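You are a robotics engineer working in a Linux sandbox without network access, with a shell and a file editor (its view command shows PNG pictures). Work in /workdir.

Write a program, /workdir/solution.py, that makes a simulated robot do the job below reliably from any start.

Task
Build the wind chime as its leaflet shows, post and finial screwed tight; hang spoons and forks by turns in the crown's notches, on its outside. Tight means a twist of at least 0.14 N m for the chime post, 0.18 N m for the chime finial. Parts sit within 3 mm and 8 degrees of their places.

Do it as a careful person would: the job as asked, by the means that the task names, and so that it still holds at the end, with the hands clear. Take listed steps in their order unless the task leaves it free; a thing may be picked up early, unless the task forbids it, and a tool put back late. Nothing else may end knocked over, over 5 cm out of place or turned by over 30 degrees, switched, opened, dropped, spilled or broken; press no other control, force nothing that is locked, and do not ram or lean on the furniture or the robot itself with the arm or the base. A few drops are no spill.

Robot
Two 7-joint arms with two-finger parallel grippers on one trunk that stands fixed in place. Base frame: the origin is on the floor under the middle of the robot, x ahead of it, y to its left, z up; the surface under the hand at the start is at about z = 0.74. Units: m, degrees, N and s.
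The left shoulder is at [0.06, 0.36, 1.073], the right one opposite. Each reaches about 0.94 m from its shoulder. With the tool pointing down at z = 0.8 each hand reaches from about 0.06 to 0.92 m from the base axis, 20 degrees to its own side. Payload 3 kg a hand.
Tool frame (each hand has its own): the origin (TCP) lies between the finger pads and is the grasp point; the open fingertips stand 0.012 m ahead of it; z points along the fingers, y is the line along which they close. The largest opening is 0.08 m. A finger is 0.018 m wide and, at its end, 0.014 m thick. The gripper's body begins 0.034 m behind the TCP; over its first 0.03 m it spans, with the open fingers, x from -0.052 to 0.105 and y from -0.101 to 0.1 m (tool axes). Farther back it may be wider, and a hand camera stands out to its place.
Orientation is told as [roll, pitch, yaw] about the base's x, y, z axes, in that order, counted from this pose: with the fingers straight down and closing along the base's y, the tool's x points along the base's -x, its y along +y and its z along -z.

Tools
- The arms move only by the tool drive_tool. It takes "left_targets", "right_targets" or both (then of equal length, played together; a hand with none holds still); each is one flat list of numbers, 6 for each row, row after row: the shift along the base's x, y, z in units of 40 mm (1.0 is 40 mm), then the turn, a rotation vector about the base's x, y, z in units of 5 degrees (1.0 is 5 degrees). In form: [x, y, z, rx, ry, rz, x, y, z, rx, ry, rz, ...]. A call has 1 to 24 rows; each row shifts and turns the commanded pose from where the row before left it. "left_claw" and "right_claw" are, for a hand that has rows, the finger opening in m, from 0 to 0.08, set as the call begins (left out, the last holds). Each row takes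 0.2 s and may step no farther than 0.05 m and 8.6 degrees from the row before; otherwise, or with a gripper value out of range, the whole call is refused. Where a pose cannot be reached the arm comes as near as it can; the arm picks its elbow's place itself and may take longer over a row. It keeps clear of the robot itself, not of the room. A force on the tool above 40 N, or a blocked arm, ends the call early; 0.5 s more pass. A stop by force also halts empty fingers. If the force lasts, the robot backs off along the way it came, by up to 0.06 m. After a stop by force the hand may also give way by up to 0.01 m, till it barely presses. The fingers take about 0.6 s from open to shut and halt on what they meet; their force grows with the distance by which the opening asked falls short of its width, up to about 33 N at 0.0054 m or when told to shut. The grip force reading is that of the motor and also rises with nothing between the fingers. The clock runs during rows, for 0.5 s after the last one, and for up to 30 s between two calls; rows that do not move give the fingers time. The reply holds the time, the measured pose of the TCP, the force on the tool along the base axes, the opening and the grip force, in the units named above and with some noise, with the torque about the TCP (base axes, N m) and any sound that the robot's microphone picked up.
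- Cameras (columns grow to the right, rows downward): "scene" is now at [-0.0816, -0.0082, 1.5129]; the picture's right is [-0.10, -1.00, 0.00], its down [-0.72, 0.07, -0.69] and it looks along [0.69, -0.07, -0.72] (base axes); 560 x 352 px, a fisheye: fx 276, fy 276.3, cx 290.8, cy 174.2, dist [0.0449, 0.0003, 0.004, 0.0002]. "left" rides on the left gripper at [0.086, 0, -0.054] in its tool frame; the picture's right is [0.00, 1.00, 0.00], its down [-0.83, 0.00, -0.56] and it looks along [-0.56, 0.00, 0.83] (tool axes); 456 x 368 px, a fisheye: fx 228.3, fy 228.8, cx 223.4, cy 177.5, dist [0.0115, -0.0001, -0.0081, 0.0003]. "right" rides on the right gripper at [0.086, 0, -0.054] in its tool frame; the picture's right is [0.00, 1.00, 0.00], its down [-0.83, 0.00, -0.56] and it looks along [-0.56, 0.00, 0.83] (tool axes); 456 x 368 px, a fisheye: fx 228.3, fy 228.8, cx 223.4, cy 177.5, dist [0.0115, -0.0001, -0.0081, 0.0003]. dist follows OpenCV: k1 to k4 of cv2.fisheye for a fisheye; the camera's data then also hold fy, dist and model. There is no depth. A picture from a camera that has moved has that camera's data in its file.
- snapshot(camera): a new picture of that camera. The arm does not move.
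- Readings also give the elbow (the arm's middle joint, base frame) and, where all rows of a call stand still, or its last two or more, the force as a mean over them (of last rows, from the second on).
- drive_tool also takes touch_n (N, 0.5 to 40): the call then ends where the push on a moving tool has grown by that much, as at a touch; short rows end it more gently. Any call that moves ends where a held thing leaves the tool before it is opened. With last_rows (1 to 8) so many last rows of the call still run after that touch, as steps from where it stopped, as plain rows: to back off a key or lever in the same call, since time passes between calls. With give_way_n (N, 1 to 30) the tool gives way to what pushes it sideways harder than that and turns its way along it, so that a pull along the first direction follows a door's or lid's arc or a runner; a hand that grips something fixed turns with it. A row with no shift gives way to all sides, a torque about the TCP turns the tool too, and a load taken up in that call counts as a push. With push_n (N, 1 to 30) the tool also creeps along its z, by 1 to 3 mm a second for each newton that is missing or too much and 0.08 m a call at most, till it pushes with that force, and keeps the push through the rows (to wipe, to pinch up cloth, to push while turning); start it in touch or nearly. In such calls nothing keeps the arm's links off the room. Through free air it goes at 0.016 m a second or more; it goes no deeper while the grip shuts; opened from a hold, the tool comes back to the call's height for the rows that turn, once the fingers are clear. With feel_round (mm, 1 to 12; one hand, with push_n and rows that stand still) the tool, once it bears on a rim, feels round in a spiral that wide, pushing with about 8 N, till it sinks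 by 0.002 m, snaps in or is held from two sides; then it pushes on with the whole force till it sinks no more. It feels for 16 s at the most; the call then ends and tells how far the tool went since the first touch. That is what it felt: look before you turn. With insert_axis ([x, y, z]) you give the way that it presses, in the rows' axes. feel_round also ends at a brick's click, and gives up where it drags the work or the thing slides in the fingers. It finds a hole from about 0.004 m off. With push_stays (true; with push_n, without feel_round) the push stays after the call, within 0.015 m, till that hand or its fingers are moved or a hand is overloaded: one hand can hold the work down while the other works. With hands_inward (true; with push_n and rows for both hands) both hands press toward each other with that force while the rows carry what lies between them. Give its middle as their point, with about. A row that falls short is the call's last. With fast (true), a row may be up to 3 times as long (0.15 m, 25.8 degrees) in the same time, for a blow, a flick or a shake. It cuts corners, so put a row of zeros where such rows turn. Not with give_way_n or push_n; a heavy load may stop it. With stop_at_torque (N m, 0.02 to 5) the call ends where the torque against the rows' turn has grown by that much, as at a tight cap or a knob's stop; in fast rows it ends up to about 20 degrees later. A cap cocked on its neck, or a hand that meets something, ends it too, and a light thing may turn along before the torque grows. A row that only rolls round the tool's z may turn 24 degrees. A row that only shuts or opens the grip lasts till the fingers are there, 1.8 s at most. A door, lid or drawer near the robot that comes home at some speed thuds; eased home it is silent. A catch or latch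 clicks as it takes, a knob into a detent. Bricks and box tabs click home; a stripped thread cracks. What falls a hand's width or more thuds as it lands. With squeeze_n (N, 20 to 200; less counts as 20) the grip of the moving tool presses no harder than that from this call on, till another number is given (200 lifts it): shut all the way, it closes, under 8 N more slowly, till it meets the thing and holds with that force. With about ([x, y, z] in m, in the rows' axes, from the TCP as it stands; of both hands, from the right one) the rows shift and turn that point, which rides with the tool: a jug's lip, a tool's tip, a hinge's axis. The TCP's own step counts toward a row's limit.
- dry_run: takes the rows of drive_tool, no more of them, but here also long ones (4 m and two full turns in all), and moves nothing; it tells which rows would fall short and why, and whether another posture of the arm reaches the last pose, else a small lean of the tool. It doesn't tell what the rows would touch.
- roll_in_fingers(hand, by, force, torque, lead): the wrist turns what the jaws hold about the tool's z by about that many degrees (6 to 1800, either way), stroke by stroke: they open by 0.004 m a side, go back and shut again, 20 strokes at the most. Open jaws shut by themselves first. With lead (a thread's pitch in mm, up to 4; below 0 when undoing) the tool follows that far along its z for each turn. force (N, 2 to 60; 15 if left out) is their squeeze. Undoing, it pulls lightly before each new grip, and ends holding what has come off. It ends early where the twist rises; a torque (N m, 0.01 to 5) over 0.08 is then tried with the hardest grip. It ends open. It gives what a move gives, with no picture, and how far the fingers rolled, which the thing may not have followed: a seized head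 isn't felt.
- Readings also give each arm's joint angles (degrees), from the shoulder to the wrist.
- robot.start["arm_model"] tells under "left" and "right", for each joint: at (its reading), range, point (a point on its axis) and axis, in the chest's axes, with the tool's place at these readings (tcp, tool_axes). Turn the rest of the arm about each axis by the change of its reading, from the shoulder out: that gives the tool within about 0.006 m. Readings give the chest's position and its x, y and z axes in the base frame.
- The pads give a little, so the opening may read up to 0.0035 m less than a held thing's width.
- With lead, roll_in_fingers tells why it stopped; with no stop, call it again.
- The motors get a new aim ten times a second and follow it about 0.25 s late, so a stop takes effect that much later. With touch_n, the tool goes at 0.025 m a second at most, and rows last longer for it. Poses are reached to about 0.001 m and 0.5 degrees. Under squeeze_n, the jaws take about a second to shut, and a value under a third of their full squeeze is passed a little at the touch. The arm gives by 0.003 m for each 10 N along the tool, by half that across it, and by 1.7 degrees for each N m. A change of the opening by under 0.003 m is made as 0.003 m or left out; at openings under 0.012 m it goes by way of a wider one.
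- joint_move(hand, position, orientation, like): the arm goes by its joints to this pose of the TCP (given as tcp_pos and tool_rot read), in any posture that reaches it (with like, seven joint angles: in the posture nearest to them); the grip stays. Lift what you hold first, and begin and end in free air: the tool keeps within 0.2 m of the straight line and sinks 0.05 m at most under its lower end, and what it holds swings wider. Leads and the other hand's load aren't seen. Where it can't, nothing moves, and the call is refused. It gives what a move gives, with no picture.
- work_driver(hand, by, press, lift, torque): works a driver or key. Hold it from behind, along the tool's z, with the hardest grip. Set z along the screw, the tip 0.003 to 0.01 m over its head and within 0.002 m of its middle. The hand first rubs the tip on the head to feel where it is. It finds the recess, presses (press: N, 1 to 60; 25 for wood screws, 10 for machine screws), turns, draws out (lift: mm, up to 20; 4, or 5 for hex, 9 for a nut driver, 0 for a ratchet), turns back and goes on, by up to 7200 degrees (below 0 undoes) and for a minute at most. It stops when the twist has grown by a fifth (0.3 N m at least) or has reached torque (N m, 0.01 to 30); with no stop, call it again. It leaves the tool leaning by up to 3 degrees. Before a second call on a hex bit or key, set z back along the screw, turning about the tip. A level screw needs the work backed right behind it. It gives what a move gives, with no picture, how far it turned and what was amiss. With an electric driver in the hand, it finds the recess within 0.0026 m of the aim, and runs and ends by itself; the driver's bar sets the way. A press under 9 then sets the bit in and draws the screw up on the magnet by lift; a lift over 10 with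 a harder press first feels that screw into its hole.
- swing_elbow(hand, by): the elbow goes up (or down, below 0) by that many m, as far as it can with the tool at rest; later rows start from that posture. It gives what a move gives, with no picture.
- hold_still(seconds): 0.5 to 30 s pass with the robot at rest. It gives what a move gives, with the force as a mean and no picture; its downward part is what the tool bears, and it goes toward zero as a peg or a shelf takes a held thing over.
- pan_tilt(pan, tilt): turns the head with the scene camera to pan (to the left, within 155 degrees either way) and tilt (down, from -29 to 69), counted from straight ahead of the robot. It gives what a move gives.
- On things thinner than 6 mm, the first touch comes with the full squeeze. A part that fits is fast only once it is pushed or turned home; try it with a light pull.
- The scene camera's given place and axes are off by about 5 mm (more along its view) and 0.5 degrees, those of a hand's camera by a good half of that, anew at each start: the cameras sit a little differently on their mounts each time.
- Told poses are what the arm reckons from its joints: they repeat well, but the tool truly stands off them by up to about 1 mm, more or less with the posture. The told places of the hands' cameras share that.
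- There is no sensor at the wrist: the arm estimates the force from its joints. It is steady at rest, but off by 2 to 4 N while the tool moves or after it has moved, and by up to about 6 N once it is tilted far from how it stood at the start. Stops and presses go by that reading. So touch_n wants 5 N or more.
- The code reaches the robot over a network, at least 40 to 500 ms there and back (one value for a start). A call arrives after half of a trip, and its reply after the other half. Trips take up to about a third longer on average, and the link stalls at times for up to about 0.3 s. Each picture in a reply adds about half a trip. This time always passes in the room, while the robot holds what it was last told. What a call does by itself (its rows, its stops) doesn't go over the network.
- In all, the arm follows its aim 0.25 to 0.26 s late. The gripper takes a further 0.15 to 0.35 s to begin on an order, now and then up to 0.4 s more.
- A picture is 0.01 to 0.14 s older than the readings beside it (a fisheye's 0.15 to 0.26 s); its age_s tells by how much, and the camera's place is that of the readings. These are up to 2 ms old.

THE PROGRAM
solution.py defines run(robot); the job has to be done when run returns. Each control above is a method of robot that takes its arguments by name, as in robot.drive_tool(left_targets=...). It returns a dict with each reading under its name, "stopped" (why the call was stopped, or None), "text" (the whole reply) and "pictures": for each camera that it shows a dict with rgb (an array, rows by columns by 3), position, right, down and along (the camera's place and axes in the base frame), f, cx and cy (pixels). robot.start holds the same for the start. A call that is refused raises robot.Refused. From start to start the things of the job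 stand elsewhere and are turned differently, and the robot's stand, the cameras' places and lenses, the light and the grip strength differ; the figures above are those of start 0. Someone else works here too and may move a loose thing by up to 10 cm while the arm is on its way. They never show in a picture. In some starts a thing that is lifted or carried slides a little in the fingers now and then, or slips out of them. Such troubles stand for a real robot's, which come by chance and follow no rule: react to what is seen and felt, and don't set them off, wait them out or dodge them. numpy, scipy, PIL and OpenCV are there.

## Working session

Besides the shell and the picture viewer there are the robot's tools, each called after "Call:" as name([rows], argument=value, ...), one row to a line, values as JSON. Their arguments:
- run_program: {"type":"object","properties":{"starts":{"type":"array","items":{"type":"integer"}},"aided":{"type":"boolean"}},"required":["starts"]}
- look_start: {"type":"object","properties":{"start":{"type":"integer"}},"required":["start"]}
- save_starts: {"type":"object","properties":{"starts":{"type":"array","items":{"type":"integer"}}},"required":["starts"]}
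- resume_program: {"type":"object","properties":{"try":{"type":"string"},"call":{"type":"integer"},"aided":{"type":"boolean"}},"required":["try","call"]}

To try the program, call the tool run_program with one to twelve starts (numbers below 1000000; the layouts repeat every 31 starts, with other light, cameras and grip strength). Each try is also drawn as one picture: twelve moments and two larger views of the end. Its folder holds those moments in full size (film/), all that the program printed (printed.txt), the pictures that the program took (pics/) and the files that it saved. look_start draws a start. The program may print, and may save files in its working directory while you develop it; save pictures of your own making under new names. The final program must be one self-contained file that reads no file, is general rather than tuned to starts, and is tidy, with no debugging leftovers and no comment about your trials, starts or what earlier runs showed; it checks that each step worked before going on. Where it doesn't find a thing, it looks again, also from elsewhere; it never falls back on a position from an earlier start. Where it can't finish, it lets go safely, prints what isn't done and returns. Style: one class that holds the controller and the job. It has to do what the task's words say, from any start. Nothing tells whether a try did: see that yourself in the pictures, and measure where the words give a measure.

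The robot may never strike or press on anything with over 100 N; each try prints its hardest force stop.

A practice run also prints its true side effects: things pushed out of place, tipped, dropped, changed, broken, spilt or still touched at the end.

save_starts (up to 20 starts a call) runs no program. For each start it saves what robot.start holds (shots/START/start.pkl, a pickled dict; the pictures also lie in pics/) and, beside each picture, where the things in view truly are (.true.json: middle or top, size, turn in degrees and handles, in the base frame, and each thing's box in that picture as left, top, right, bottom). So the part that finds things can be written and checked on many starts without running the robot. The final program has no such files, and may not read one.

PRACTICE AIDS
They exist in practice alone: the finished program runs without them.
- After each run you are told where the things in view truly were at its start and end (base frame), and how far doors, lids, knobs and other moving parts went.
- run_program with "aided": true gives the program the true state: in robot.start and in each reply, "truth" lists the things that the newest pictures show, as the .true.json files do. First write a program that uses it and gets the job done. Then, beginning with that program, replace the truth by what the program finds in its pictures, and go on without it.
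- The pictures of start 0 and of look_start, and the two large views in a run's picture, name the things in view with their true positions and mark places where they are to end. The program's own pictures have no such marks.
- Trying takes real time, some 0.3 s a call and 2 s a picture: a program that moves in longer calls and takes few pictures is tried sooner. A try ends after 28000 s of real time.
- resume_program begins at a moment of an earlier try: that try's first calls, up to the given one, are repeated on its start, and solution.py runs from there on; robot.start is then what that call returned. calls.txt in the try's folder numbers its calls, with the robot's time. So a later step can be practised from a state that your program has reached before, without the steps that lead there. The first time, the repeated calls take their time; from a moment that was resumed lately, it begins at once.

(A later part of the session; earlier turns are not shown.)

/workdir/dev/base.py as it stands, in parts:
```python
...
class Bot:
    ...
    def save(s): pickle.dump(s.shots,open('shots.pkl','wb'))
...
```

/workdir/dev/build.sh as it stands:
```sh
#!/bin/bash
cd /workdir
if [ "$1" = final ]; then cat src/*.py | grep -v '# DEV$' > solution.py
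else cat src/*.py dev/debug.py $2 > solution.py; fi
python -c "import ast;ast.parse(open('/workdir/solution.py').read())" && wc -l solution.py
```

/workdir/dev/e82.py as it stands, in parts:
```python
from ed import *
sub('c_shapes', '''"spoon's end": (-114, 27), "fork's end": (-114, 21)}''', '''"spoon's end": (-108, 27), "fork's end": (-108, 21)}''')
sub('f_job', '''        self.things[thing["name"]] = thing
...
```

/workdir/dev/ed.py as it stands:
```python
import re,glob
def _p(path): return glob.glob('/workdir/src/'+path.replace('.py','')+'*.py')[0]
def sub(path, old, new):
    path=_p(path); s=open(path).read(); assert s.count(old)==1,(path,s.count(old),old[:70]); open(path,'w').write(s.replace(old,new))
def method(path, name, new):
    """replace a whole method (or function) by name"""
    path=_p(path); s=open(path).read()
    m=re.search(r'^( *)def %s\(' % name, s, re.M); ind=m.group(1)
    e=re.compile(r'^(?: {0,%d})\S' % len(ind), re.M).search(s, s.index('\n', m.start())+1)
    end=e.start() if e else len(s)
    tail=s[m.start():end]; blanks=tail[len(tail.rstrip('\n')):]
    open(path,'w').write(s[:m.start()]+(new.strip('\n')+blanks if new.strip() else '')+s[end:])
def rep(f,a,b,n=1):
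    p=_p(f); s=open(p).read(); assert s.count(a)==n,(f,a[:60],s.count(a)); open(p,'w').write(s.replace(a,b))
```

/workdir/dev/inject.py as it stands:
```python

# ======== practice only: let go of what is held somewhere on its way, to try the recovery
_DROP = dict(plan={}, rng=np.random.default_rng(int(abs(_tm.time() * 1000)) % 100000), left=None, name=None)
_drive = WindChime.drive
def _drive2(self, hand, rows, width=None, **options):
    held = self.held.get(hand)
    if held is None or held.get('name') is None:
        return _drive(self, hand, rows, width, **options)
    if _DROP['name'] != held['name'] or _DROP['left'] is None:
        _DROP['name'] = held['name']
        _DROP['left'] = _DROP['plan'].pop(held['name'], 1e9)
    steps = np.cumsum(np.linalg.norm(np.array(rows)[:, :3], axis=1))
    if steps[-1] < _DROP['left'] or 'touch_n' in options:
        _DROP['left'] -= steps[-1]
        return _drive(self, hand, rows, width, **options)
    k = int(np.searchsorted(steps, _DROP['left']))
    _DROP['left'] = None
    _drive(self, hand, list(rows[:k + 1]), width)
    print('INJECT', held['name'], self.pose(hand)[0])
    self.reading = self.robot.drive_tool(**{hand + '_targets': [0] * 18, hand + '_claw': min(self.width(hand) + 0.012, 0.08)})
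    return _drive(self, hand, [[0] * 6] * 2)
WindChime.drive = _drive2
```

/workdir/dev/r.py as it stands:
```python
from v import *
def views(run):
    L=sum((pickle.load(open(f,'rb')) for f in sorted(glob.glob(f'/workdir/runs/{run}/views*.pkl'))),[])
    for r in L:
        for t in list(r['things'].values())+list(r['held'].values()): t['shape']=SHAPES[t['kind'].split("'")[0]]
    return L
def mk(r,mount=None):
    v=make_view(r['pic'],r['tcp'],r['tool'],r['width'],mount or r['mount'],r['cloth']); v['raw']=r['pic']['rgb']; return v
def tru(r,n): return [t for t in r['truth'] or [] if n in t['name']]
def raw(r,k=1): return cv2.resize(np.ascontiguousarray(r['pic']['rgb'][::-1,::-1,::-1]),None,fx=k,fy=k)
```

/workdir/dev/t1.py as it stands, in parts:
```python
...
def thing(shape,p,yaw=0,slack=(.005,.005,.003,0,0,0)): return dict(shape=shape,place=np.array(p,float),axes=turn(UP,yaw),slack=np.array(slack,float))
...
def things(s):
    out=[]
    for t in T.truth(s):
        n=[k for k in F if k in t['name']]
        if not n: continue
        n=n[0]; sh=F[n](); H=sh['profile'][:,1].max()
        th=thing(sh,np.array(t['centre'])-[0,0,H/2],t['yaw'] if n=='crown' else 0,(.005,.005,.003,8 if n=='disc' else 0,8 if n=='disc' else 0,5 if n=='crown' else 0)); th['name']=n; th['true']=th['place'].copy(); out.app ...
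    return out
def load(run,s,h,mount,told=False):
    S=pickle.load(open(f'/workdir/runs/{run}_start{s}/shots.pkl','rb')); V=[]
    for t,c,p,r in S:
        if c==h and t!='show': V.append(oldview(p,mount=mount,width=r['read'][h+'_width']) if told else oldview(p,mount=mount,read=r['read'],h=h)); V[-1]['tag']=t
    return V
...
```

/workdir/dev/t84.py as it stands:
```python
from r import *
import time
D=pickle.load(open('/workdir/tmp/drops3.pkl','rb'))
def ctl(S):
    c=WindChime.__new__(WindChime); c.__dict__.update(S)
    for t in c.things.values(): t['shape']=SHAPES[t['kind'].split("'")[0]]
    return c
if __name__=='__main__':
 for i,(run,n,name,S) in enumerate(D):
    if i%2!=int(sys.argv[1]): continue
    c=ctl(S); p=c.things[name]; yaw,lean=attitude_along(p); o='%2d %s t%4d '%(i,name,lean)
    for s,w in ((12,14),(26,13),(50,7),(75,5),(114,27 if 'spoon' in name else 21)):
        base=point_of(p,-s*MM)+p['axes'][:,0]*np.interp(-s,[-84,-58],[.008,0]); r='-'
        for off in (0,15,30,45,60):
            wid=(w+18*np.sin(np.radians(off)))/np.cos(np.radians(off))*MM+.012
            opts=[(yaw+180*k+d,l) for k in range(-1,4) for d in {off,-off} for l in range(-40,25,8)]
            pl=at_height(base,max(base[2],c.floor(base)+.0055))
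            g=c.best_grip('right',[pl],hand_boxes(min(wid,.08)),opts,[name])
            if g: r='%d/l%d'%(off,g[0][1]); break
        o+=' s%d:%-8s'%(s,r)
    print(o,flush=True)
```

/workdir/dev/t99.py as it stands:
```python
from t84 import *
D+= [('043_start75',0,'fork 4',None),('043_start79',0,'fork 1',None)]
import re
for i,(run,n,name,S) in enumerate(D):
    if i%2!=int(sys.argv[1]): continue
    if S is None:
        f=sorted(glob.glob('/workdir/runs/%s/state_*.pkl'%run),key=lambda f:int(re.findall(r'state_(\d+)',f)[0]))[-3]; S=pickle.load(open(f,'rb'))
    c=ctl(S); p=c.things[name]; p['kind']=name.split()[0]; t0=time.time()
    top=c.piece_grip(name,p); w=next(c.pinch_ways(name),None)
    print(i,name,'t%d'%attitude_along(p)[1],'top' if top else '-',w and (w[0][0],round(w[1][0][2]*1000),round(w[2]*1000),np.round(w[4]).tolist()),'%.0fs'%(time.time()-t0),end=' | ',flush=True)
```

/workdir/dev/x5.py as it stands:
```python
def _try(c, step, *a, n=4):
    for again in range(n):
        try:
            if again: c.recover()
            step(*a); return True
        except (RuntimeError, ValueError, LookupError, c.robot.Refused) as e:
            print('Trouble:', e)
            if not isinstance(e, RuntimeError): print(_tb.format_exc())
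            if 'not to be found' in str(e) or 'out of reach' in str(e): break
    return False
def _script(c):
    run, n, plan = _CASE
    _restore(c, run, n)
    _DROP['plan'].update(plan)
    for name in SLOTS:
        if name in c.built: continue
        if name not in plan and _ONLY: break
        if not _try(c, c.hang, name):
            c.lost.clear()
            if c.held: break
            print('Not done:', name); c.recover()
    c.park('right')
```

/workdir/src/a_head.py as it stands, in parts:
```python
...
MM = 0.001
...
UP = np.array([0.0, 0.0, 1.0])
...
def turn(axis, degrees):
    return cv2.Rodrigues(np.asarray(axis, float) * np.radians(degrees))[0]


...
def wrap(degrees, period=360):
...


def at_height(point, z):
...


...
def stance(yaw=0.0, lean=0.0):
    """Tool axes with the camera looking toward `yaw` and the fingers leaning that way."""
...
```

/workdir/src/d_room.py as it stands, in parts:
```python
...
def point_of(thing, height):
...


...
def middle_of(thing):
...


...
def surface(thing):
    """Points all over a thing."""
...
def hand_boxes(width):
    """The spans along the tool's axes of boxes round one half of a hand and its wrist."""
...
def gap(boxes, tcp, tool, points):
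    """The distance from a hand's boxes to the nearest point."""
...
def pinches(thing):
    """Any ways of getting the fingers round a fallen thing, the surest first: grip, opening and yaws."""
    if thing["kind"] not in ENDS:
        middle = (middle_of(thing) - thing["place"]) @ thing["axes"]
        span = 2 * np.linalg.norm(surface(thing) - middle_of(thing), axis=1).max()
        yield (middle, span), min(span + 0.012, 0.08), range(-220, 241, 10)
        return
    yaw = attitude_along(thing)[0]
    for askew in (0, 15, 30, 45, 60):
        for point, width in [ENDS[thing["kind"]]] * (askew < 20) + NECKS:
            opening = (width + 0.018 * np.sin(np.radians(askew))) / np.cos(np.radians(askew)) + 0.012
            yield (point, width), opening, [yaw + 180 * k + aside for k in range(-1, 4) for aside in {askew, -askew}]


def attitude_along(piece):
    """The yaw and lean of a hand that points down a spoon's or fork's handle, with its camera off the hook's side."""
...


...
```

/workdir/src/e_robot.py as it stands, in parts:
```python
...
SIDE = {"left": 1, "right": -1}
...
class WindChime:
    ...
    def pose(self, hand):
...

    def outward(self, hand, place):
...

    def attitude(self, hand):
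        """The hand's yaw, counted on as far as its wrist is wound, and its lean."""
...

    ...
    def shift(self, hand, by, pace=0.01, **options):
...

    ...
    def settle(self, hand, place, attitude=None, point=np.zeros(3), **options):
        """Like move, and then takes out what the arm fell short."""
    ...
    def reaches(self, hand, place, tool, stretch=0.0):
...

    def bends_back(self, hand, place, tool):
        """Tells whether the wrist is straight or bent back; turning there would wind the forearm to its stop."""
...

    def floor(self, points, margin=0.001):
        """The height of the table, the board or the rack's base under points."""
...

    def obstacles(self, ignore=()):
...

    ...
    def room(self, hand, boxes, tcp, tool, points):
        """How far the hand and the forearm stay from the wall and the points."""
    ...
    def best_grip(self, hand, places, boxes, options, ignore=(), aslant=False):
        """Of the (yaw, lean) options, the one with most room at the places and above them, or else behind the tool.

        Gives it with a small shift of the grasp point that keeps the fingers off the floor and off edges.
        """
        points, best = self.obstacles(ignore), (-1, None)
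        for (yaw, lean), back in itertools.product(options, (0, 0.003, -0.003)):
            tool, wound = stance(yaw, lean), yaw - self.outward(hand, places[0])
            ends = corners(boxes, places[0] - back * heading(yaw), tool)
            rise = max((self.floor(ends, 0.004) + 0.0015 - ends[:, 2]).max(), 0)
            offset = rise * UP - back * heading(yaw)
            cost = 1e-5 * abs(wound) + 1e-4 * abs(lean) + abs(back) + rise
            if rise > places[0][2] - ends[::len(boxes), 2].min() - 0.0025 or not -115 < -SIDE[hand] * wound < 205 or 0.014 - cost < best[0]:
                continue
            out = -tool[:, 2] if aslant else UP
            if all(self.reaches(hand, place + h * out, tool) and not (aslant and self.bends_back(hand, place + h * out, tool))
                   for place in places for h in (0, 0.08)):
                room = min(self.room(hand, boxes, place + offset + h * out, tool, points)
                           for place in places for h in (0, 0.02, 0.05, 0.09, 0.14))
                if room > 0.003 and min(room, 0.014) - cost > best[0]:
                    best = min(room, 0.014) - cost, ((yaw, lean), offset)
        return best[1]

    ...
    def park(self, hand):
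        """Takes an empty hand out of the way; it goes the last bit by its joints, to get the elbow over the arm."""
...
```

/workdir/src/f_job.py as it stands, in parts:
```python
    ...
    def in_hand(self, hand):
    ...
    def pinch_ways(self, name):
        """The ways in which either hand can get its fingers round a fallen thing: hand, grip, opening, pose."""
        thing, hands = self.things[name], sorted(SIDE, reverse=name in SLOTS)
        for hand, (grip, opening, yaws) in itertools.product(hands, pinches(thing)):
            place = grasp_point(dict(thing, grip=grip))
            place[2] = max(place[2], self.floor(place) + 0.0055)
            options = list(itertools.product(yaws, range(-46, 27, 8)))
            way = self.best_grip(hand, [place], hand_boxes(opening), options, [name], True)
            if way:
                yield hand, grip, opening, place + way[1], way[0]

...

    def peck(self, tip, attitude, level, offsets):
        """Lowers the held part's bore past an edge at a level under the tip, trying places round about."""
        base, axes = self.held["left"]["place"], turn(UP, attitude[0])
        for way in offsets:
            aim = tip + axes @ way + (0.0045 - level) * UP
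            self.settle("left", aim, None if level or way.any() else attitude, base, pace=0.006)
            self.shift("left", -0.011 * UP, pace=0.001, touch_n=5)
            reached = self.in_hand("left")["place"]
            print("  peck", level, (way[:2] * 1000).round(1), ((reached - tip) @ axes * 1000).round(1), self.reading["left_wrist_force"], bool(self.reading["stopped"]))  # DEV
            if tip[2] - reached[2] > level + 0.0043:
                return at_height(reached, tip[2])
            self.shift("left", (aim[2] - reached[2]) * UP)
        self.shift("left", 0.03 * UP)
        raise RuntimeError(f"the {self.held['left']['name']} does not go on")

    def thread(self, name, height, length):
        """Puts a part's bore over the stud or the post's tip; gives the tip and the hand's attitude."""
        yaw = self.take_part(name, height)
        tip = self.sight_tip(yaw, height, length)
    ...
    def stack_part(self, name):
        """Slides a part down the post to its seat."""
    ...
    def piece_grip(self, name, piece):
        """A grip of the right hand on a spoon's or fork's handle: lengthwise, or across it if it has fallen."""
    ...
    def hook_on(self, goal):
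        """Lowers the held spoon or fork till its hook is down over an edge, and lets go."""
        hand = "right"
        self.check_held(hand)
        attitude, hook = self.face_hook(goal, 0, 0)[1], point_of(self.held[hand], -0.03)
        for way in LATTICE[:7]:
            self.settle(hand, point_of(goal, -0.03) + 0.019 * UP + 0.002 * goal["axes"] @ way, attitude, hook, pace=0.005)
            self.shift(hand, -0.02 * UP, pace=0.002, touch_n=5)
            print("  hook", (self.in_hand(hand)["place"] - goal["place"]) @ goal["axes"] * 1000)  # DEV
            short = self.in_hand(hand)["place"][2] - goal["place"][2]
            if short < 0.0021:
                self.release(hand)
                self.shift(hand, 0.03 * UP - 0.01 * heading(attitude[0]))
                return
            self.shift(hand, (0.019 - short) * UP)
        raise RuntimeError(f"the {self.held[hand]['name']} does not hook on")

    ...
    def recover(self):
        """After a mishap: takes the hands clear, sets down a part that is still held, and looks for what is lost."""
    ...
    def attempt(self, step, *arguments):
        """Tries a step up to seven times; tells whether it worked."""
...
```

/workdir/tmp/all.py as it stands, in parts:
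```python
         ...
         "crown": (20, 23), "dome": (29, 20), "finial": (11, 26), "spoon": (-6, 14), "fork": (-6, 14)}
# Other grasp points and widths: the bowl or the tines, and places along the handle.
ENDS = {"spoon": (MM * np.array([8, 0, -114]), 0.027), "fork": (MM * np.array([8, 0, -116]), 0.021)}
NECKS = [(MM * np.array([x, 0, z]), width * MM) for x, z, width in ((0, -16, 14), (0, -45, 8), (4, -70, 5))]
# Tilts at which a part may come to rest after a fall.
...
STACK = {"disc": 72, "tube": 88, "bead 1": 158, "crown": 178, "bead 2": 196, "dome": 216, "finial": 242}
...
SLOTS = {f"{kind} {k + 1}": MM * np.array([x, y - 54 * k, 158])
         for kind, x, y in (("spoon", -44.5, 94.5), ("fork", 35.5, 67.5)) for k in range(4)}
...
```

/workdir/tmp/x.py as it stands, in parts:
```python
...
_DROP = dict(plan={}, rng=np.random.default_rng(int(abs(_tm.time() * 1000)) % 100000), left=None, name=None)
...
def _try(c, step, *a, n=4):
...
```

```bash
cd /workdir/dev && cat > t100.py <<'E'
from t84 import *
import re
for run,name in (('043_start75','fork 4'),('043_start79','fork 1')):
    for f in sorted(glob.glob('/workdir/runs/%s/state_*.pkl'%run),key=lambda f:-int(re.findall(r'state_(\d+)',f)[0])):
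        S=pickle.load(open(f,'rb'))
        if S['things'].get(name,{}).get('merit',0)>.5: D.append((run,int(re.findall(r'state_(\d+)',f)[0]),name,S)); break
if __name__=='__main__':
  ims=[]
  for i in (1,9,19,22,24,25):
    run,n,name,S=D[i]; c=ctl(S); c.things[name]['kind']=name.split()[0]; im=np.full((330,400,3),255,np.uint8); f=middle_of(c.things[name])
    for k,t in c.things.items():
        for p in surface(t): cv2.circle(im,(int(200-(p[1]-f[1])*800),int(165-(p[0]-f[0])*800)),1,(0,0,255) if k==name else (int(min(255,max(0,p[2]-.74)*1500)),120,0),-1)
    p=c.things[name]['place']; cv2.circle(im,(int(200-(p[1]-f[1])*800),int(165-(p[0]-f[0])*800)),5,(0,0,0),1)
    w=next(c.pinch_ways(name),None); print(i,run,n,f.round(3),c.things[name]['place'].round(3),bool(c.piece_grip(name,c.things[name])),w and (w[0],w[1][0][2],w[4]))
    cv2.putText(im,'%d %s'%(i,name),(3,320),0,.5,(0,0,0),1); ims.append(im)
  save(ims,3)
E
python t100.py
```

```text
1 042_start67 927 [ 0.751 -0.036  0.748] [ 0.816 -0.019  0.749] False None
9 042_start69 1118 [ 0.688 -0.197  0.746] [ 0.72  -0.256  0.76 ] False None
19 042_start71 2058 [ 0.752 -0.171  0.75 ] [ 0.812 -0.201  0.754] False None
22 042_start72 795 [ 0.768 -0.283  0.741] [ 0.815 -0.332  0.746] False None
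24 043_start75 1657 [ 0.636 -0.037  0.755] [0.651 0.029 0.75 ] False None
25 043_start79 913 [ 0.8   -0.227  0.741] [ 0.857 -0.262  0.749] False ('right', np.float64(-0.07), (np.float64(88.10595879380128), -22))
```

View /workdir/tmp/a.png

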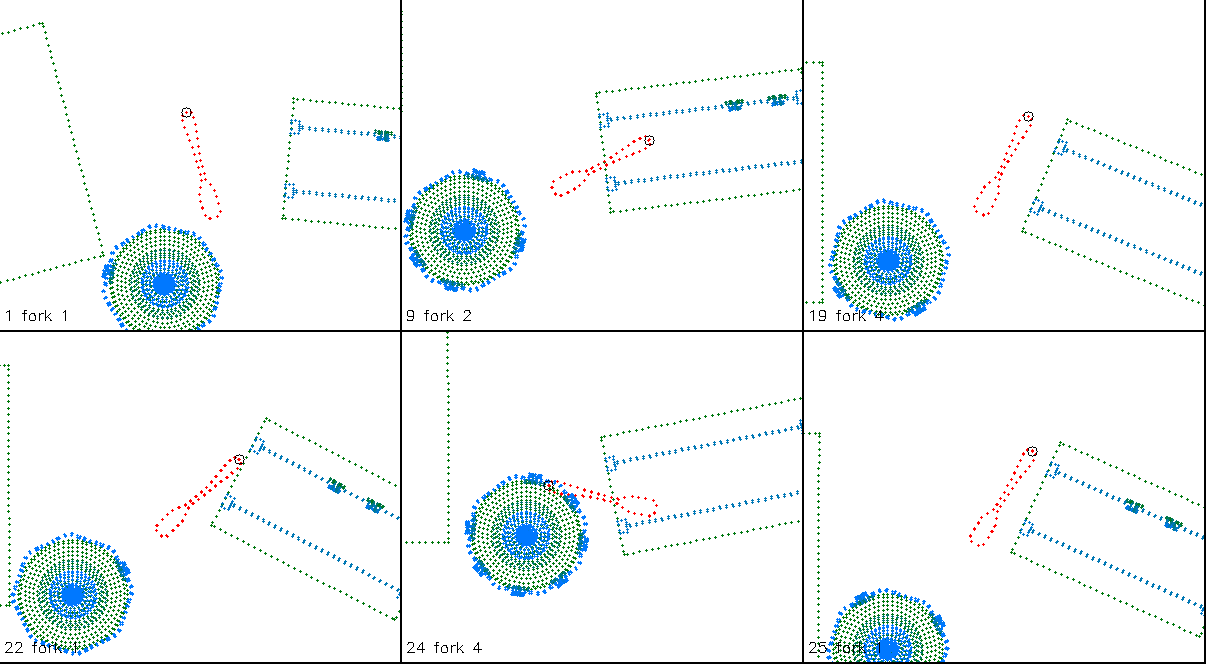

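```bash
cd /workdir/dev && cat > t101.py <<'E'
from t100 import *
for i in map(int,sys.argv[1:]):
    run,n,name,S=D[i]; c=ctl(S); p=c.things[name]; p['kind']=name.split()[0]; pts=c.obstacles([name]); yaw0=attitude_along(p)[0]; res=[]
    for hand in SIDE:
      for s in (-6,-20,-45,-70,-95,-115,-130):
        pl=point_of(p,s*MM); pl[2]=max(pl[2],c.floor(pl)+.0135); B=hand_boxes(.03)
        for yaw in c.outward(hand,pl)+SIDE[hand]*np.arange(-225,136,7.5):
            for lean in range(-46,35,8):
                tool=stance(yaw,lean)
                if not c.reaches(hand,pl,tool,.015) or gap(B,pl,tool,pts)<.002: continue
                for out,on in ((-tool[:,2],'a'),(UP,'v')):
                    r=min(c.room(hand,B,pl+h*out,tool,pts) for h in (0,.02,.05,.09,.14))
                    if r>.002: res.append((abs(wrap(yaw-yaw0,180)),hand[0],s,round(yaw-c.outward(hand,pl)),lean,on,round(r*1000),c.reaches(hand,pl,tool),bool(c.bends_back(hand,pl,tool))))
    res.sort(); print(i,len(res),[(round(r[0]),)+r[1:] for r in res[:6]],'\n  max room',max(res,key=lambda r:r[6],default=None))
E
python t101.py 1 9 19 > ../tmp/o0 & python t101.py 22 24 > ../tmp/o1; wait; cat ../tmp/o0 ../tmp/o1 | sed 's/np.True_/T/g; s/np.False_/F/g; s/np.float64//g'
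```

```text
1 19 [(47, 'r', -20, 218, -6, 'a', 2, F, False), (47, 'r', -20, 218, -6, 'v', 2, F, False), (50, 'r', -45, -60, -6, 'a', 7, F, False), (55, 'r', -20, -135, -6, 'a', 5, F, False), (55, 'r', -20, -135, -6, 'v', 5, F, False), (55, 'r', -20, 225, -6, 'a', 5, F, False)] 
  max room ((57.33571251076471), 'r', -45, -68, -6, 'a', 9, F, False)
9 0 [] 
  max room None
19 5 [(78, 'r', -70, 60, -6, 'a', 3, T, False), (78, 'r', -70, 60, -6, 'v', 4, T, False), (86, 'r', -45, 45, -6, 'a', 2, T, False), (86, 'r', -45, 45, -6, 'v', 2, T, False), (86, 'r', -70, 53, -6, 'v', 3, T, False)] 
  max room ((78.19086371084848), 'r', -70, 60, -6, 'v', 4, T, False)
22 4 [(5, 'r', -130, 128, 2, 'a', 4, T, False), (5, 'r', -130, 128, 2, 'v', 4, T, False), (13, 'r', -130, 135, 2, 'a', 4, T, False), (13, 'r', -130, 135, 2, 'v', 4, T, False)] 
  max room ((5.429723891294373), 'r', -130, 128, 2, 'a', 4, T, False)
24 0 [] 
  max room None
```

```bash
cd /workdir/dev && python - <<'E'
from ed import *
rep('d_room','''    for askew in (0, 15, 30, 45, 60):
        for point, width in [ENDS[thing["kind"]]] * (askew < 20) + NECKS:
            opening = (width + 0.018 * np.sin(np.radians(askew))) / np.cos(np.radians(askew)) + 0.012
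            yield (point, width), opening, [yaw + 180 * k + aside for k in range(-1, 4) for aside in {askew, -askew}]
''','''    for askew, (point, width) in itertools.product(range(0, 71, 10), [ENDS[thing["kind"]], *PINCHES]):
        opening = (width + 0.018 * np.sin(np.radians(askew))) / np.cos(np.radians(askew)) + 0.012
        if opening < 0.08 and askew < (25 if width > 0.02 else 90):
            yield (point, width), opening, [yaw + 180 * k + aside for k in range(-1, 4) for aside in {askew, -askew}]
''')
rep('c_shapes','''NECKS = [(MM * np.array([x, 0, z]), width * MM) for x, z, width in ((0, -16, 14), (0, -45, 8), (4, -70, 5))]''','''PINCHES = [(MM * np.array([x, 0, z]), width * MM)
           for x, z, width in ((0, -16, 14), (0, -45, 8), (4, -70, 5), (8, -128, 21))]''')
rep('c_shapes','the bowl or the tines, and places along the handle.','the bowl or the tines, and further places along a spoon or fork.')
rep('f_job','range(-46, 27, 8)))','range(-42, 25, 6)))')
rep('e_robot','if all(self.reaches(hand, place + h * out, tool) and not (aslant and self.bends_back(hand, place + h * out, tool))\n                   for place in places for h in (0, 0.08)):',
'''if all(self.reaches(hand, place + h * out, tool, 0.008 * aslant) and not self.bends_back(hand, place + h * out, tool) * aslant
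                   for place in places for h in (0, 0.08)):''')
E
sed -i 's/^from t84 import \*/from t100 import */; /^D+=/d' t99.py; python t99.py 0 > ../tmp/o0 & python t99.py 1 > ../tmp/o1; wait; cat ../tmp/o0 ../tmp/o1 | tr '|' '\n' | grep -v top | tr '\n' '|'
cat > x7.py <<'E'
def _script(c):
    rng = _DROP['rng']; parts = rng.uniform() < _PARTS
    steps = [(None, c.survey), (None, c.place_foot), ('post', c.fit_post)] + [(n, lambda n=n: c.stack_part(n)) for n in list(STACK)[:-1]] + [('finial', c.fit_finial), (None, c.count_notches)]
    for name, s in steps:
        if parts and name and rng.uniform() < {'post': .25, 'finial': 1}.get(name, .5): _DROP['plan'][name] = rng.uniform(0.03, 0.7 if name != 'finial' else 0.9)
        ok = c.attempt(s); _DROP['plan'].clear(); _DROP['left'] = None
        if not ok: print('Not done:', name); c.attempt(c.leave_off); return
    if parts: return
    for k, name in enumerate(SLOTS):
        if rng.uniform() < 0.6: _DROP['plan'][name] = rng.uniform(0.02, 0.6)
        ok = _try(c, c.hang, name, n=6); _DROP['plan'].clear(); _DROP['left'] = None
        if not ok:
            c.lost.clear(); print('Not done:', name)
            if c.held: break
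            c.recover()
    c.park('right')
E
cd ..; (echo "_PARTS=0.5"; cat dev/inject.py; sed -n '1,/return False/p' dev/x5.py; cat dev/x7.py) > tmp/x.py; dev/build.sh dev tmp/x.py; cat dev/mall.sh; grep -n "def \|class " dev/mock.py | head -30
```

```text
0 spoon 3 t89 - ('r', -114, 39, [-6.0, 12.0]) 0s | 12 spoon 2 t83 - ('r', -114, 43, [80.0, 0.0]) 2s | 14 fork 2 t-88 - ('r', -116, 33, [53.0, -24.0]) 1s | 20 spoon 1 t83 - ('r', -45, 20, [152.0, 24.0]) 3s | 22 fork 1 t85 - None 6s | 24 fork 4 t-93 - None 24s | 1 fork 1 t-89 - ('r', -70, 76, [-55.0, -12.0]) 9s | 5 fork 2 t21 - ('r', -16, 45, [-16.0, 6.0]) 5s | 7 fork 4 t-88 - ('r', -16, 26, [64.0, 24.0]) 1s | 9 fork 2 t78 - None 13s | 11 spoon 1 t-87 - ('r', -114, 39, [163.0, 0.0]) 3s | 13 fork 1 t84 - ('r', -116, 33, [121.0, 6.0]) 1s | 19 fork 4 t-86 - None 13s | 21 spoon 2 t84 - ('r', -114, 39, [89.0, 0.0]) 1s | 25 fork 1 t83 - ('r', -70, 53, [88.0, -18.0]) 3s | |2253 solution.py
#!/bin/bash
cd /workdir/dev; python mock.py -kTrouble 0 | cut -c1-400 | tee ../tmp/m0.txt | grep -q FAIL && { cat ../tmp/m0.txt; exit; }
(python mock.py -kTrouble $(seq 1 15) > ../tmp/m1.txt 2>&1 &  python mock.py -kTrouble $(seq 16 30) > ../tmp/m2.txt 2>&1; wait)
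cat ../tmp/m[012].txt | grep -v '^$' > ../tmp/m.txt; grep -c . ../tmp/m.txt; head -1 ../tmp/m.txt | cut -c1-100; grep -v '^[0-9]* t[0-9]* n[0-9]* cpu[0-9]* *$' ../tmp/m.txt | cut -c1-240 | head -8
7:def world(s):
21:class Mock:
22:    class Refused(Exception): pass
23:    def __init__(m,s):
26:    def reply(m):
33:    def drive_tool(m,**k):
50:    def snapshot(m,camera): m.t+=.5; return dict(pictures={camera:dict(m.start['pictures'][camera],rgb=np.zeros((8,8,3),np.uint8))})
51:    def joint_move(m,hand,position,orientation,like): m.p[hand]=np.array(position); m.R[hand]=stance(); m.yaw[hand]=0.; m.t+=3; return m.reply()
52:    def hold_still(m,seconds): m.t+=seconds; return m.reply()
53:    def roll_in_fingers(m,hand,by,**k): m.t+=abs(by)/18; m.w[hand]=0.034; return dict(m.reply(),stopped='it turns too hard, rose')
56:def trial(s,script=None):
61:    def identify(views,name,*a,**k):
```

```bash
cd /workdir/dev && sed -n 26,49p mock.py | cut -c1-200; grep -q "text=" mock.py || sed -i "s/return dict(m.reply(),stopped/return dict(m.reply(),stopped/; " mock.py; sed -n 56,90p mock.py | cut -c1-190
```

```text
    def reply(m):
        m.calls+=1; r=dict(stopped=None,text='',t=m.t)
        for h in SIDE:
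            q=SIDE[h]*(m.yaw[h]-bearing(m.p[h]-[0.06,0.36*SIDE[h],0]))
            if not -225<q<135: m.bad.append(('wrist',h,int(q)))
            r.update({h+'_tcp_pos':m.p[h].round(4).tolist(),h+'_tool_rot':T.to_rpy(m.R[h]).round(1).tolist(),h+'_width':m.w[h],h+'_joint angles':[0]*6+[q],h+'_wrist_force':[0,0,0],h+'_ft_torque':[0,0,
        return r
    def drive_tool(m,**k):
        for h in SIDE:
            if h+'_targets' not in k: continue
            rows=np.reshape(k[h+'_targets'],(-1,6)); assert len(rows)<=24
            for r in rows:
                assert np.linalg.norm(r[:3])*.04<=.05 and np.linalg.norm(r[3:])*5<=8.6,r
                m.p[h]=m.p[h]+r[:3]*.04; m.R[h]=turn(r[3:],5)@m.R[h]; m.yaw[h]+=wrap(bearing(m.R[h][:,1])-90-m.yaw[h]); m.t+=.2
            if not m.c.reaches(h,m.p[h]-0.012*unit(m.p[h]-m.c.shoulder[h]),m.R[h]): m.bad.append(('reach',h,m.p[h].round(2).tolist()))
            if k.get('touch_n')==5 and len(rows)<10 and h in m.c.held and m.c.held[h]['kind'] in('post','finial') and m.p[h][2]>0.9: m.p[h]=m.p[h]+0.004*UP
            m.t+=0.8; w=k.get(h+'_claw')
            if w is not None:
                assert 0<=w<=0.08
                if w<m.w[h] and w<0.005:
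                    c=[(np.linalg.norm(point_of(t,z*MM)-m.p[h]),ww*MM) for t in m.c.things.values() if t['kind'] in GRIPS for z,ww in [GRIPS[t['kind']]]+[(31,24.5)]*(t['kind']=='post')]
                    w=min(c)[1] if min(c)[0]<0.02 else 0
                m.w[h]=w
        return m.reply()
def trial(s,script=None):
    m=Mock(s); c=WindChime(m); m.c=c
    G['fit']=lambda views,things,reaches=0,mount=None:[t.update(support=0.7) for t in things]
    G['colour_plan']=lambda views,col,g:(((g[...,0]>m.edge)&(g[...,1]<0.55)&(g[...,1]>m.side))*9.,9*np.ones(g.shape[:2])); m.side=m.W['post']['place'][1]-0.905; G['relocate']=lambda v,t,*a,*
    G['finial_pose']=lambda views,thing,floor,anew:dict(thing,support=0.7); G['overlap']=lambda w,t:0.8-abs(t['place'][2]-0.982)*1e-3; G['colour_window']=lambda *a:0
    def identify(views,name,*a,**k):
        if name not in c.things: c.note(name,m.W[name])
        return True
    c.identify=identify
    try: (script or WindChime.run)(c)
    except Exception: print('FAIL',' | '.join(traceback.format_exc().strip().split('\n')[-4:])[-260:])
    return m
if __name__=='__main__':
    A=sys.argv[1:]; verbose='-v' in A; keys=[a[2:] for a in A if a.startswith('-k')]
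    for s in [int(a) for a in A if a[0]!='-'] or range(31):
        o=io.StringIO(); t0=time.time()
        with contextlib.redirect_stdout(o): m=trial(s)
        o=o.getvalue()
        print(s,'t%.0f n%d cpu%.0f'%(m.t,m.calls,time.time()-t0),*[l for l in o.split('\n') if any(l.strip().startswith(k) for k in keys+['Not done'])],m.bad[:3] or '',o if verbose else o[o.
```

```bash
cd /workdir/dev && sed -i "s/^    def identify(views,name,\*a,\*\*k):/    G['likeness']=lambda v,p:1.0\n&/" mock.py && ./mall.sh; cat dr.sh
```

```text
31
0 t1344 n484 cpu6  
13 t1355 n494 cpu7 [('wrist', 'right', 135)] 
#!/bin/bash
for s in "$@"; do echo "== $s"; grep "INJECT\|  fallen\|Trouble\|Not done\|  passed\| put_down right\|  hung" /workdir/runs/$s/log.txt | sed 's/np.float64//g; s/\([0-9]\.[0-9][0-9][0-9]\)[0-9]*/\1/g; s/Trouble: the//; s/ slipped out of the fingers/ SLIP/' | awk '/hung/{if($NF>0.42)print "HUNG";next} /SLIP/{next} {print}' | sed 's/(\(-\?[0-9]*\)\.[0-9]*)/\1/g' | awk '/INJECT/{printf "\n%s",$0; n=0; next} {if(n++<'${N:-6}')printf " |%s",$0}' | sed 's/  */ /g; s/INJECT //' ; echo; done
```

```bash
cd /workdir && grep -a "  tip\|  held\|  peck\|Trouble\|mount\|sunk" runs/043_start75/log.txt | sed -n '1,/sunk/p' | awk '/peck/{n++; last=$0; next} {if(n)print n" pecks, last"last; n=0; print}' | tr -s ' ' | cut -c1-130; grep -a "  hook\|  held\|Trouble\|  crown\|  hung\|hang spoon" runs/043_start75/log.txt | sed -n '/hang spoon 2/,/hang spoon 3/p' | tr -s ' ' | sed 's/\([0-9]\.[0-9]\)[0-9][0-9][0-9]\?\([] ]\)/\1\2/g' | tr '\n' ';' | cut -c1-1300
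```

```text
mount left [ 82.77 -2.55 -53.84] [0.69, 0.76, 0.72] [0.7996 0.2403 0.7476]
mount right [ 90.17 4.09 -49.97] [0.6, 0.48] [0.8205 0.0287 0.7403]
mount left [ 83.13 -2.55 -52.87] [0.67] [0.8192 0.0281 0.7402]
mount right [ 87.66 3.73 -50.86] [0.64] [0.5919 0.0588 0.74 ]
 held [-1. -0. -4.9] [0. 0.3 0. ] 0.62
 tip [0.5922 0.0588 0.7397] 0.72
 held [-1.4 1. -9.9] [0.3 0.4 0. ] 0.72
37 pecks, last peck 0 [-2.7 0. ] [-2.7 -0.7 1.5] [0.8, -1.1, -2.2] True
Trouble: the post does not go on
 held [-0.6 0.9 -0.5] [ 0.3 0.2 -0. ] 0.69
 tip [0.592 0.059 0.7394] 0.7
 held [ 0.2 -0.1 -1.6] [-0. -0. 0.] 0.75
37 pecks, last peck 0 [-2.7 0. ] [-1.1 -1. -2.1] [-1.0, -2.9, -4.9] True
Trouble: the post does not go on
 held [-2.8 0.3 -1.7] [0.1 0.7 0. ] 0.73
 tip [0.5915 0.059 0.7396] 0.7
 held [-0.5 0.3 0.7] [ 0.1 0.1 -0. ] 0.74
37 pecks, last peck 0 [-2.7 0. ] [-1.2 0.4 0.2] [2.6, -1.1, -5.1] True
Trouble: the post does not go on
 held [ 0.1 -0.1 0.1] [-0.3 -0.7 -0. ] 0.55
 tip [0.5874 0.0584 0.7392] 0.64
 held [-0.1 0. 0.1] [ 0. -0.1 0. ] 0.65
2 pecks, last peck 0.0115 [0. 0.] [ -0.2 -0.1 -18. ] [0.8, -1.0, -1.8] False
 held [ 0.2 -0.3 -0. ] [-0.3 -0.3 -0. ] 0.76
 tip [0.5878 0.0581 0.7387] 0.69
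 held [0.2 0.1 0. ] [ 0.1 -0.2 0. ] 0.62
7 pecks, last peck 0.0115 [-0.4 -0.6] [ -0.2 -0.5 -17.9] [0.7, -0.5, -1.6] False
 held [ 0. -0.1 -0.4] [0.2 0.5 0. ] 0.67
 tip [0.5877 0.0583 0.7379] 0.71
 held [ 0.1 -0.1 -0.1] [-0. 0.3 0. ] 0.65
2 pecks, last peck 0.0115 [0. 0.] [ 0. 0.7 -18.2] [-0.7, -1.5, 1.2] False
 held [-0.1 0. -0.9] [-0. -0.2 -0.2] 0.66
 tip [0.5884 0.058 0.737 ] 0.68
 held [0. 0.1 0. ] [-0.1 -0. 0.1] 0.66
11 pecks, last peck 0.0115 [-0.7 0. ] [ -1. 0.2 -18.2] [1.0, 0.8, -2.4] False
 held [ 0.1 -0.2 0.1] [0.2 0.8 0. ] 0.68
 tip [0.5877 0.058 0.7381] 0.64
 held [ 0.2 -0.1 -0.1] [-0.1 0.1 0. ] 0.65
8 pecks, last peck 0.0115 [-0.7 0. ] [ -0.9 -0.1 -17.7] [0.5, 0.0, -0.6] False
 held [-0.4 0.1 -0.5] [ 0. 0.2 -0. ] 0.73
 tip [0.588 0.0577 0.7383] 0.65
 held [-0.1 0.1 0.2] [-0.1 -0.3 0. ] 0.64
7 pecks, last peck 0.0115 [-0.4 -0.6] [ -0.6 -0.4 -17.7] [1.9, 0.4, -0.9] False
 held [ 0. 0.1 -0.8] [ 0.1 -0.3 0. ] 0.55
Trouble: the finial slipped out of the fingers
 held [-0.1 0.2 -0.7] [ 0.2 -0.7 0. ] 0.56
 tip [0.5882 0.0575 0.7395] 0.5
 held [ 0.1 -0.2 -1.5] [-0.1 0.5 -0. ] 0.48
1 pecks, last peck 0 [0. 0.] [ 0.4 0.1 -5.9] [3.8, -2.4, -3.4] True
 sunk [ 0. -0.1 5.8807]
#1284 hang spoon 2; crown [0.5 0.0 0.9] 36.5 0.61; crown [0.5 0.0 0.9] 36.3 0.61; held [-0.1 1.4 -9.2] [-17.6 3.2 -1.4] 0.53; hook [-0.6 -0.6 2.1]; hook [ 1.6 -0.2 2.3]; hook [0.4 0.7 2.3]; hook [ 0.3 -1.7 2.4]; hook [-1.4 0.7 2.4]; hook [-0.7 -1.87 2.4]; hook [-1.8 -0.7 2.4];Trouble: the spoon 2 does not hook on;#1349 hang spoon 2; crown [0.5 0.0 0.9] 36.3 0.58; crown [0.5 0.0 0.9] 36.4 0.55; held [ 0. -0.3 0.4] [-3.8 0.3 -0.4] 0.52; hook [-0.0 -0.7 3.0]; hook [1.4 0.7 3.2]; hook [0.4 0.6 3.5]; hook [ 1.0 -1.1 3.3]; hook [-1.0 0.6 3.6]; hook [-1.3 -1.5 3.5]; hook [-2.1 -0.7 3.7];Trouble: the spoon 2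 does not hook on;#1396 hang spoon 2; crown [0.5 0.0 0.9] 36.4 0.55; crown [0.5 0.0 0.9] 36.4 0.52; held [-0. -0.2 -3.4] [-4. 0.6 -0.9] 0.51; hook [ 0.2 -0.2 -0.3]; hung [ 0. -0.2 0.5] [0.0 0.0 0.9] 0.61;#1413 hang spoon 3;
```

```bash
cd /workdir && n=$(grep -a -n "Trouble: the post does not go on" runs/043_start75/log.txt | tail -1 | cut -d: -f1); sed -n "$n,\$p" runs/043_start75/log.txt | grep -a -v "drive\|view\|joint" | head -14 | cut -c1-140; grep -a "  peck 0 " runs/043_start75/log.txt | head -111 | sed 's/[][,]/ /g' | awk '{printf "%s(%s,%s)%s ", (NR%37==1?"\n":""), $5,$6,$7}' | cut -c1-420; grep -a -n "sight_tip\|view" runs/043_start75/log.txt | grep -A3 sight_tip | head -5
```

```text
Trouble: the post does not go on
#769 recover
 #769 back_off left
    >> 770 stopped in row 8 (left hand): the held thing left the tool; the commanded pose is now the measured one
 #770 back_off right
 #770 park left
 #774 park right
 #774 find_lost
  #774 find_on_post left post
  chime [1.3 0.3 0. ] 0.71
  seat post [ 2.  -0.2  0.9] 0.67 [0.87]
#777 fit_post
 #777 straddle 0.243
 #781 roll post 1150

(3.7,0.3)7.5 (-1.,1.5)7.6 (-0.5,1.8)7.6 (-0.9,-2.)6.2 (1.5,-0.5)-0.5 (1.3,-0.9)-0.3 (1.2,-0.5)-0.3 (1.5,-0.2)-0.4 (1.3,-0.3)-0.3 (-0.1,0.6)-0.1 (1.,-0.6)-0.2 (0.2,0.1)-0.1 (1.3,-1.2)0.1 (1.7,-0.9)0. (0.2,0.6)0.2 (1.,-0.8)0. (-0.2,0.5)0.2 (-0.4,0.)0.2 (-0.8,-0.1)0.5 (1.5,-0.2)0.2 (1.,-0.4)0.4 (1.3,0.6)0.6 (0.9,-0.8)0.7 (0.2,2.2)0.8 (1.,-2.1)0.9 (-0.,2.2)0.7 (-1.,-2.4)0.9 (-1.6,2.4)1.4 (-1.5,-1.9)1.2 (-2.5,1.4)1.2 (-2.
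(-0.5,-1.3)7.3 (-1.,0.6)3.9 (-0.8,0.8)-1.6 (-0.4,-0.8)-1.7 (-2.3,0.6)-2. (-1.4,-0.7)-1.8 (-2.3,-0.5)-2.2 (0.9,-0.1)-1.6 (0.7,-0.4)-1.9 (-1.7,0.2)-2.1 (-1.,-0.2)-2.2 (-2.,-0.5)-2.2 (-2.6,-0.4)-2.3 (0.7,-0.3)-1.8 (-0.1,1.)-2. (0.2,-1.7)-1.7 (-1.6,0.1)-2.4 (-1.7,-1.1)-2. (-3.2,0.3)-2.3 (0.8,-0.1)-1.4 (1.,-0.9)-1.7 (1.4,0.9)-1.6 (1.3,-1.2)-1.7 (0.9,1.5)-1.9 (-0.,-1.3)-1.6 (-1.8,1.1)-2. (-2.3,-0.4)-1.9 (-2.3,0.1)-1.6 (-1.
(1.4,0.3)7.6 (0.1,-0.3)0.1 (-1.7,-0.5)-0.5 (-1.,-0.3)-0.5 (-1.9,0.5)-0.6 (-1.1,-1.7)-0.5 (-1.,-0.2)-0.5 (0.7,-0.2)-0.2 (2.3,-0.8)7.1 (-0.1,2.2)5.8 (-1.4,-0.1)-1.2 (-1.6,0.)-1. (-1.4,-0.)-0.8 (0.3,0.)-0.4 (-0.6,0.8)-0.6 (0.1,-0.7)-0.4 (-0.9,-0.2)-0.9 (-1.,-0.2)-0.7 (-1.2,-0.5)-0.9 (1.7,0.6)-0. (1.,-0.4)-0.2 (0.5,0.6)-0.5 (1.3,-1.)-0.1 (0.3,0.3)-0.4 (-0.4,-1.9)-0.6 (-0.2,0.5)-0.1 (-0.3,-0.5)-0.2 (-1.4,1.2)-0. (-0.1,-1.
291:   #150 sight_tip -29.54 0.034 0
294:      view 36
296:      view 37
299:      view 38
--
```

```bash
cd /workdir/dev && python - <<'E'
from ed import *
method('f_job','peck','''    def peck(self, tip, attitude, level, offsets):
        """Lowers the held part's bore past an edge at a level under the tip, trying places round about."""
        held, axes = self.held["left"], turn(UP, attitude[0])
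        for way in offsets:
            aim = tip + axes @ way + (0.0045 - level) * UP
            self.settle("left", aim, None if level or way.any() else attitude, held["place"], pace=0.006)
            self.shift("left", -0.011 * UP, pace=0.001, touch_n=5)
            reached = self.in_hand("left")["place"]
            print("  peck", level, (way[:2] * 1000).round(1), ((reached - tip) @ axes * 1000).round(1), self.reading["left_wrist_force"], bool(self.reading["stopped"]))  # DEV
            depth = tip[2] - level - reached[2]
            if depth > 0.0043:
                return at_height(reached, tip[2])
            if depth < -0.0025 and not level:  # the part hangs lower in the fingers than it seemed
                held["place"] = held["place"] + (depth + 0.0015) * UP @ self.pose("left")[1]
            self.shift("left", (aim[2] - self.in_hand("left")["place"][2]) * UP)
        self.shift("left", 0.03 * UP)
        raise RuntimeError(f"the {held['name']} does not go on")
''')
rep('f_job','if short < 0.0021:','if short < 0.003:')
E
cd ..; grep -a -h "  peck 0 " runs/0{34,36,43}_*/log.txt | sed 's/[][,]/ /g' | awk '{k=int($7+20)-20; if(k>0)H[k]++} END{for(k in H) print k":"H[k]}' | sort -n | tr '\n' ' '; grep -a -c "  peck 0 " runs/0{34,36,43}_*/log.txt | awk -F: '{s+=$2} END{print s}';  (echo "_PARTS=0.5"; cat dev/inject.py; sed -n '1,/return False/p' dev/x5.py; cat dev/x7.py) > tmp/x.py; dev/build.sh dev tmp/x.py
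```

```text
1:18 3:1 5:1 6:1 7:6 508
2256 solution.py
```

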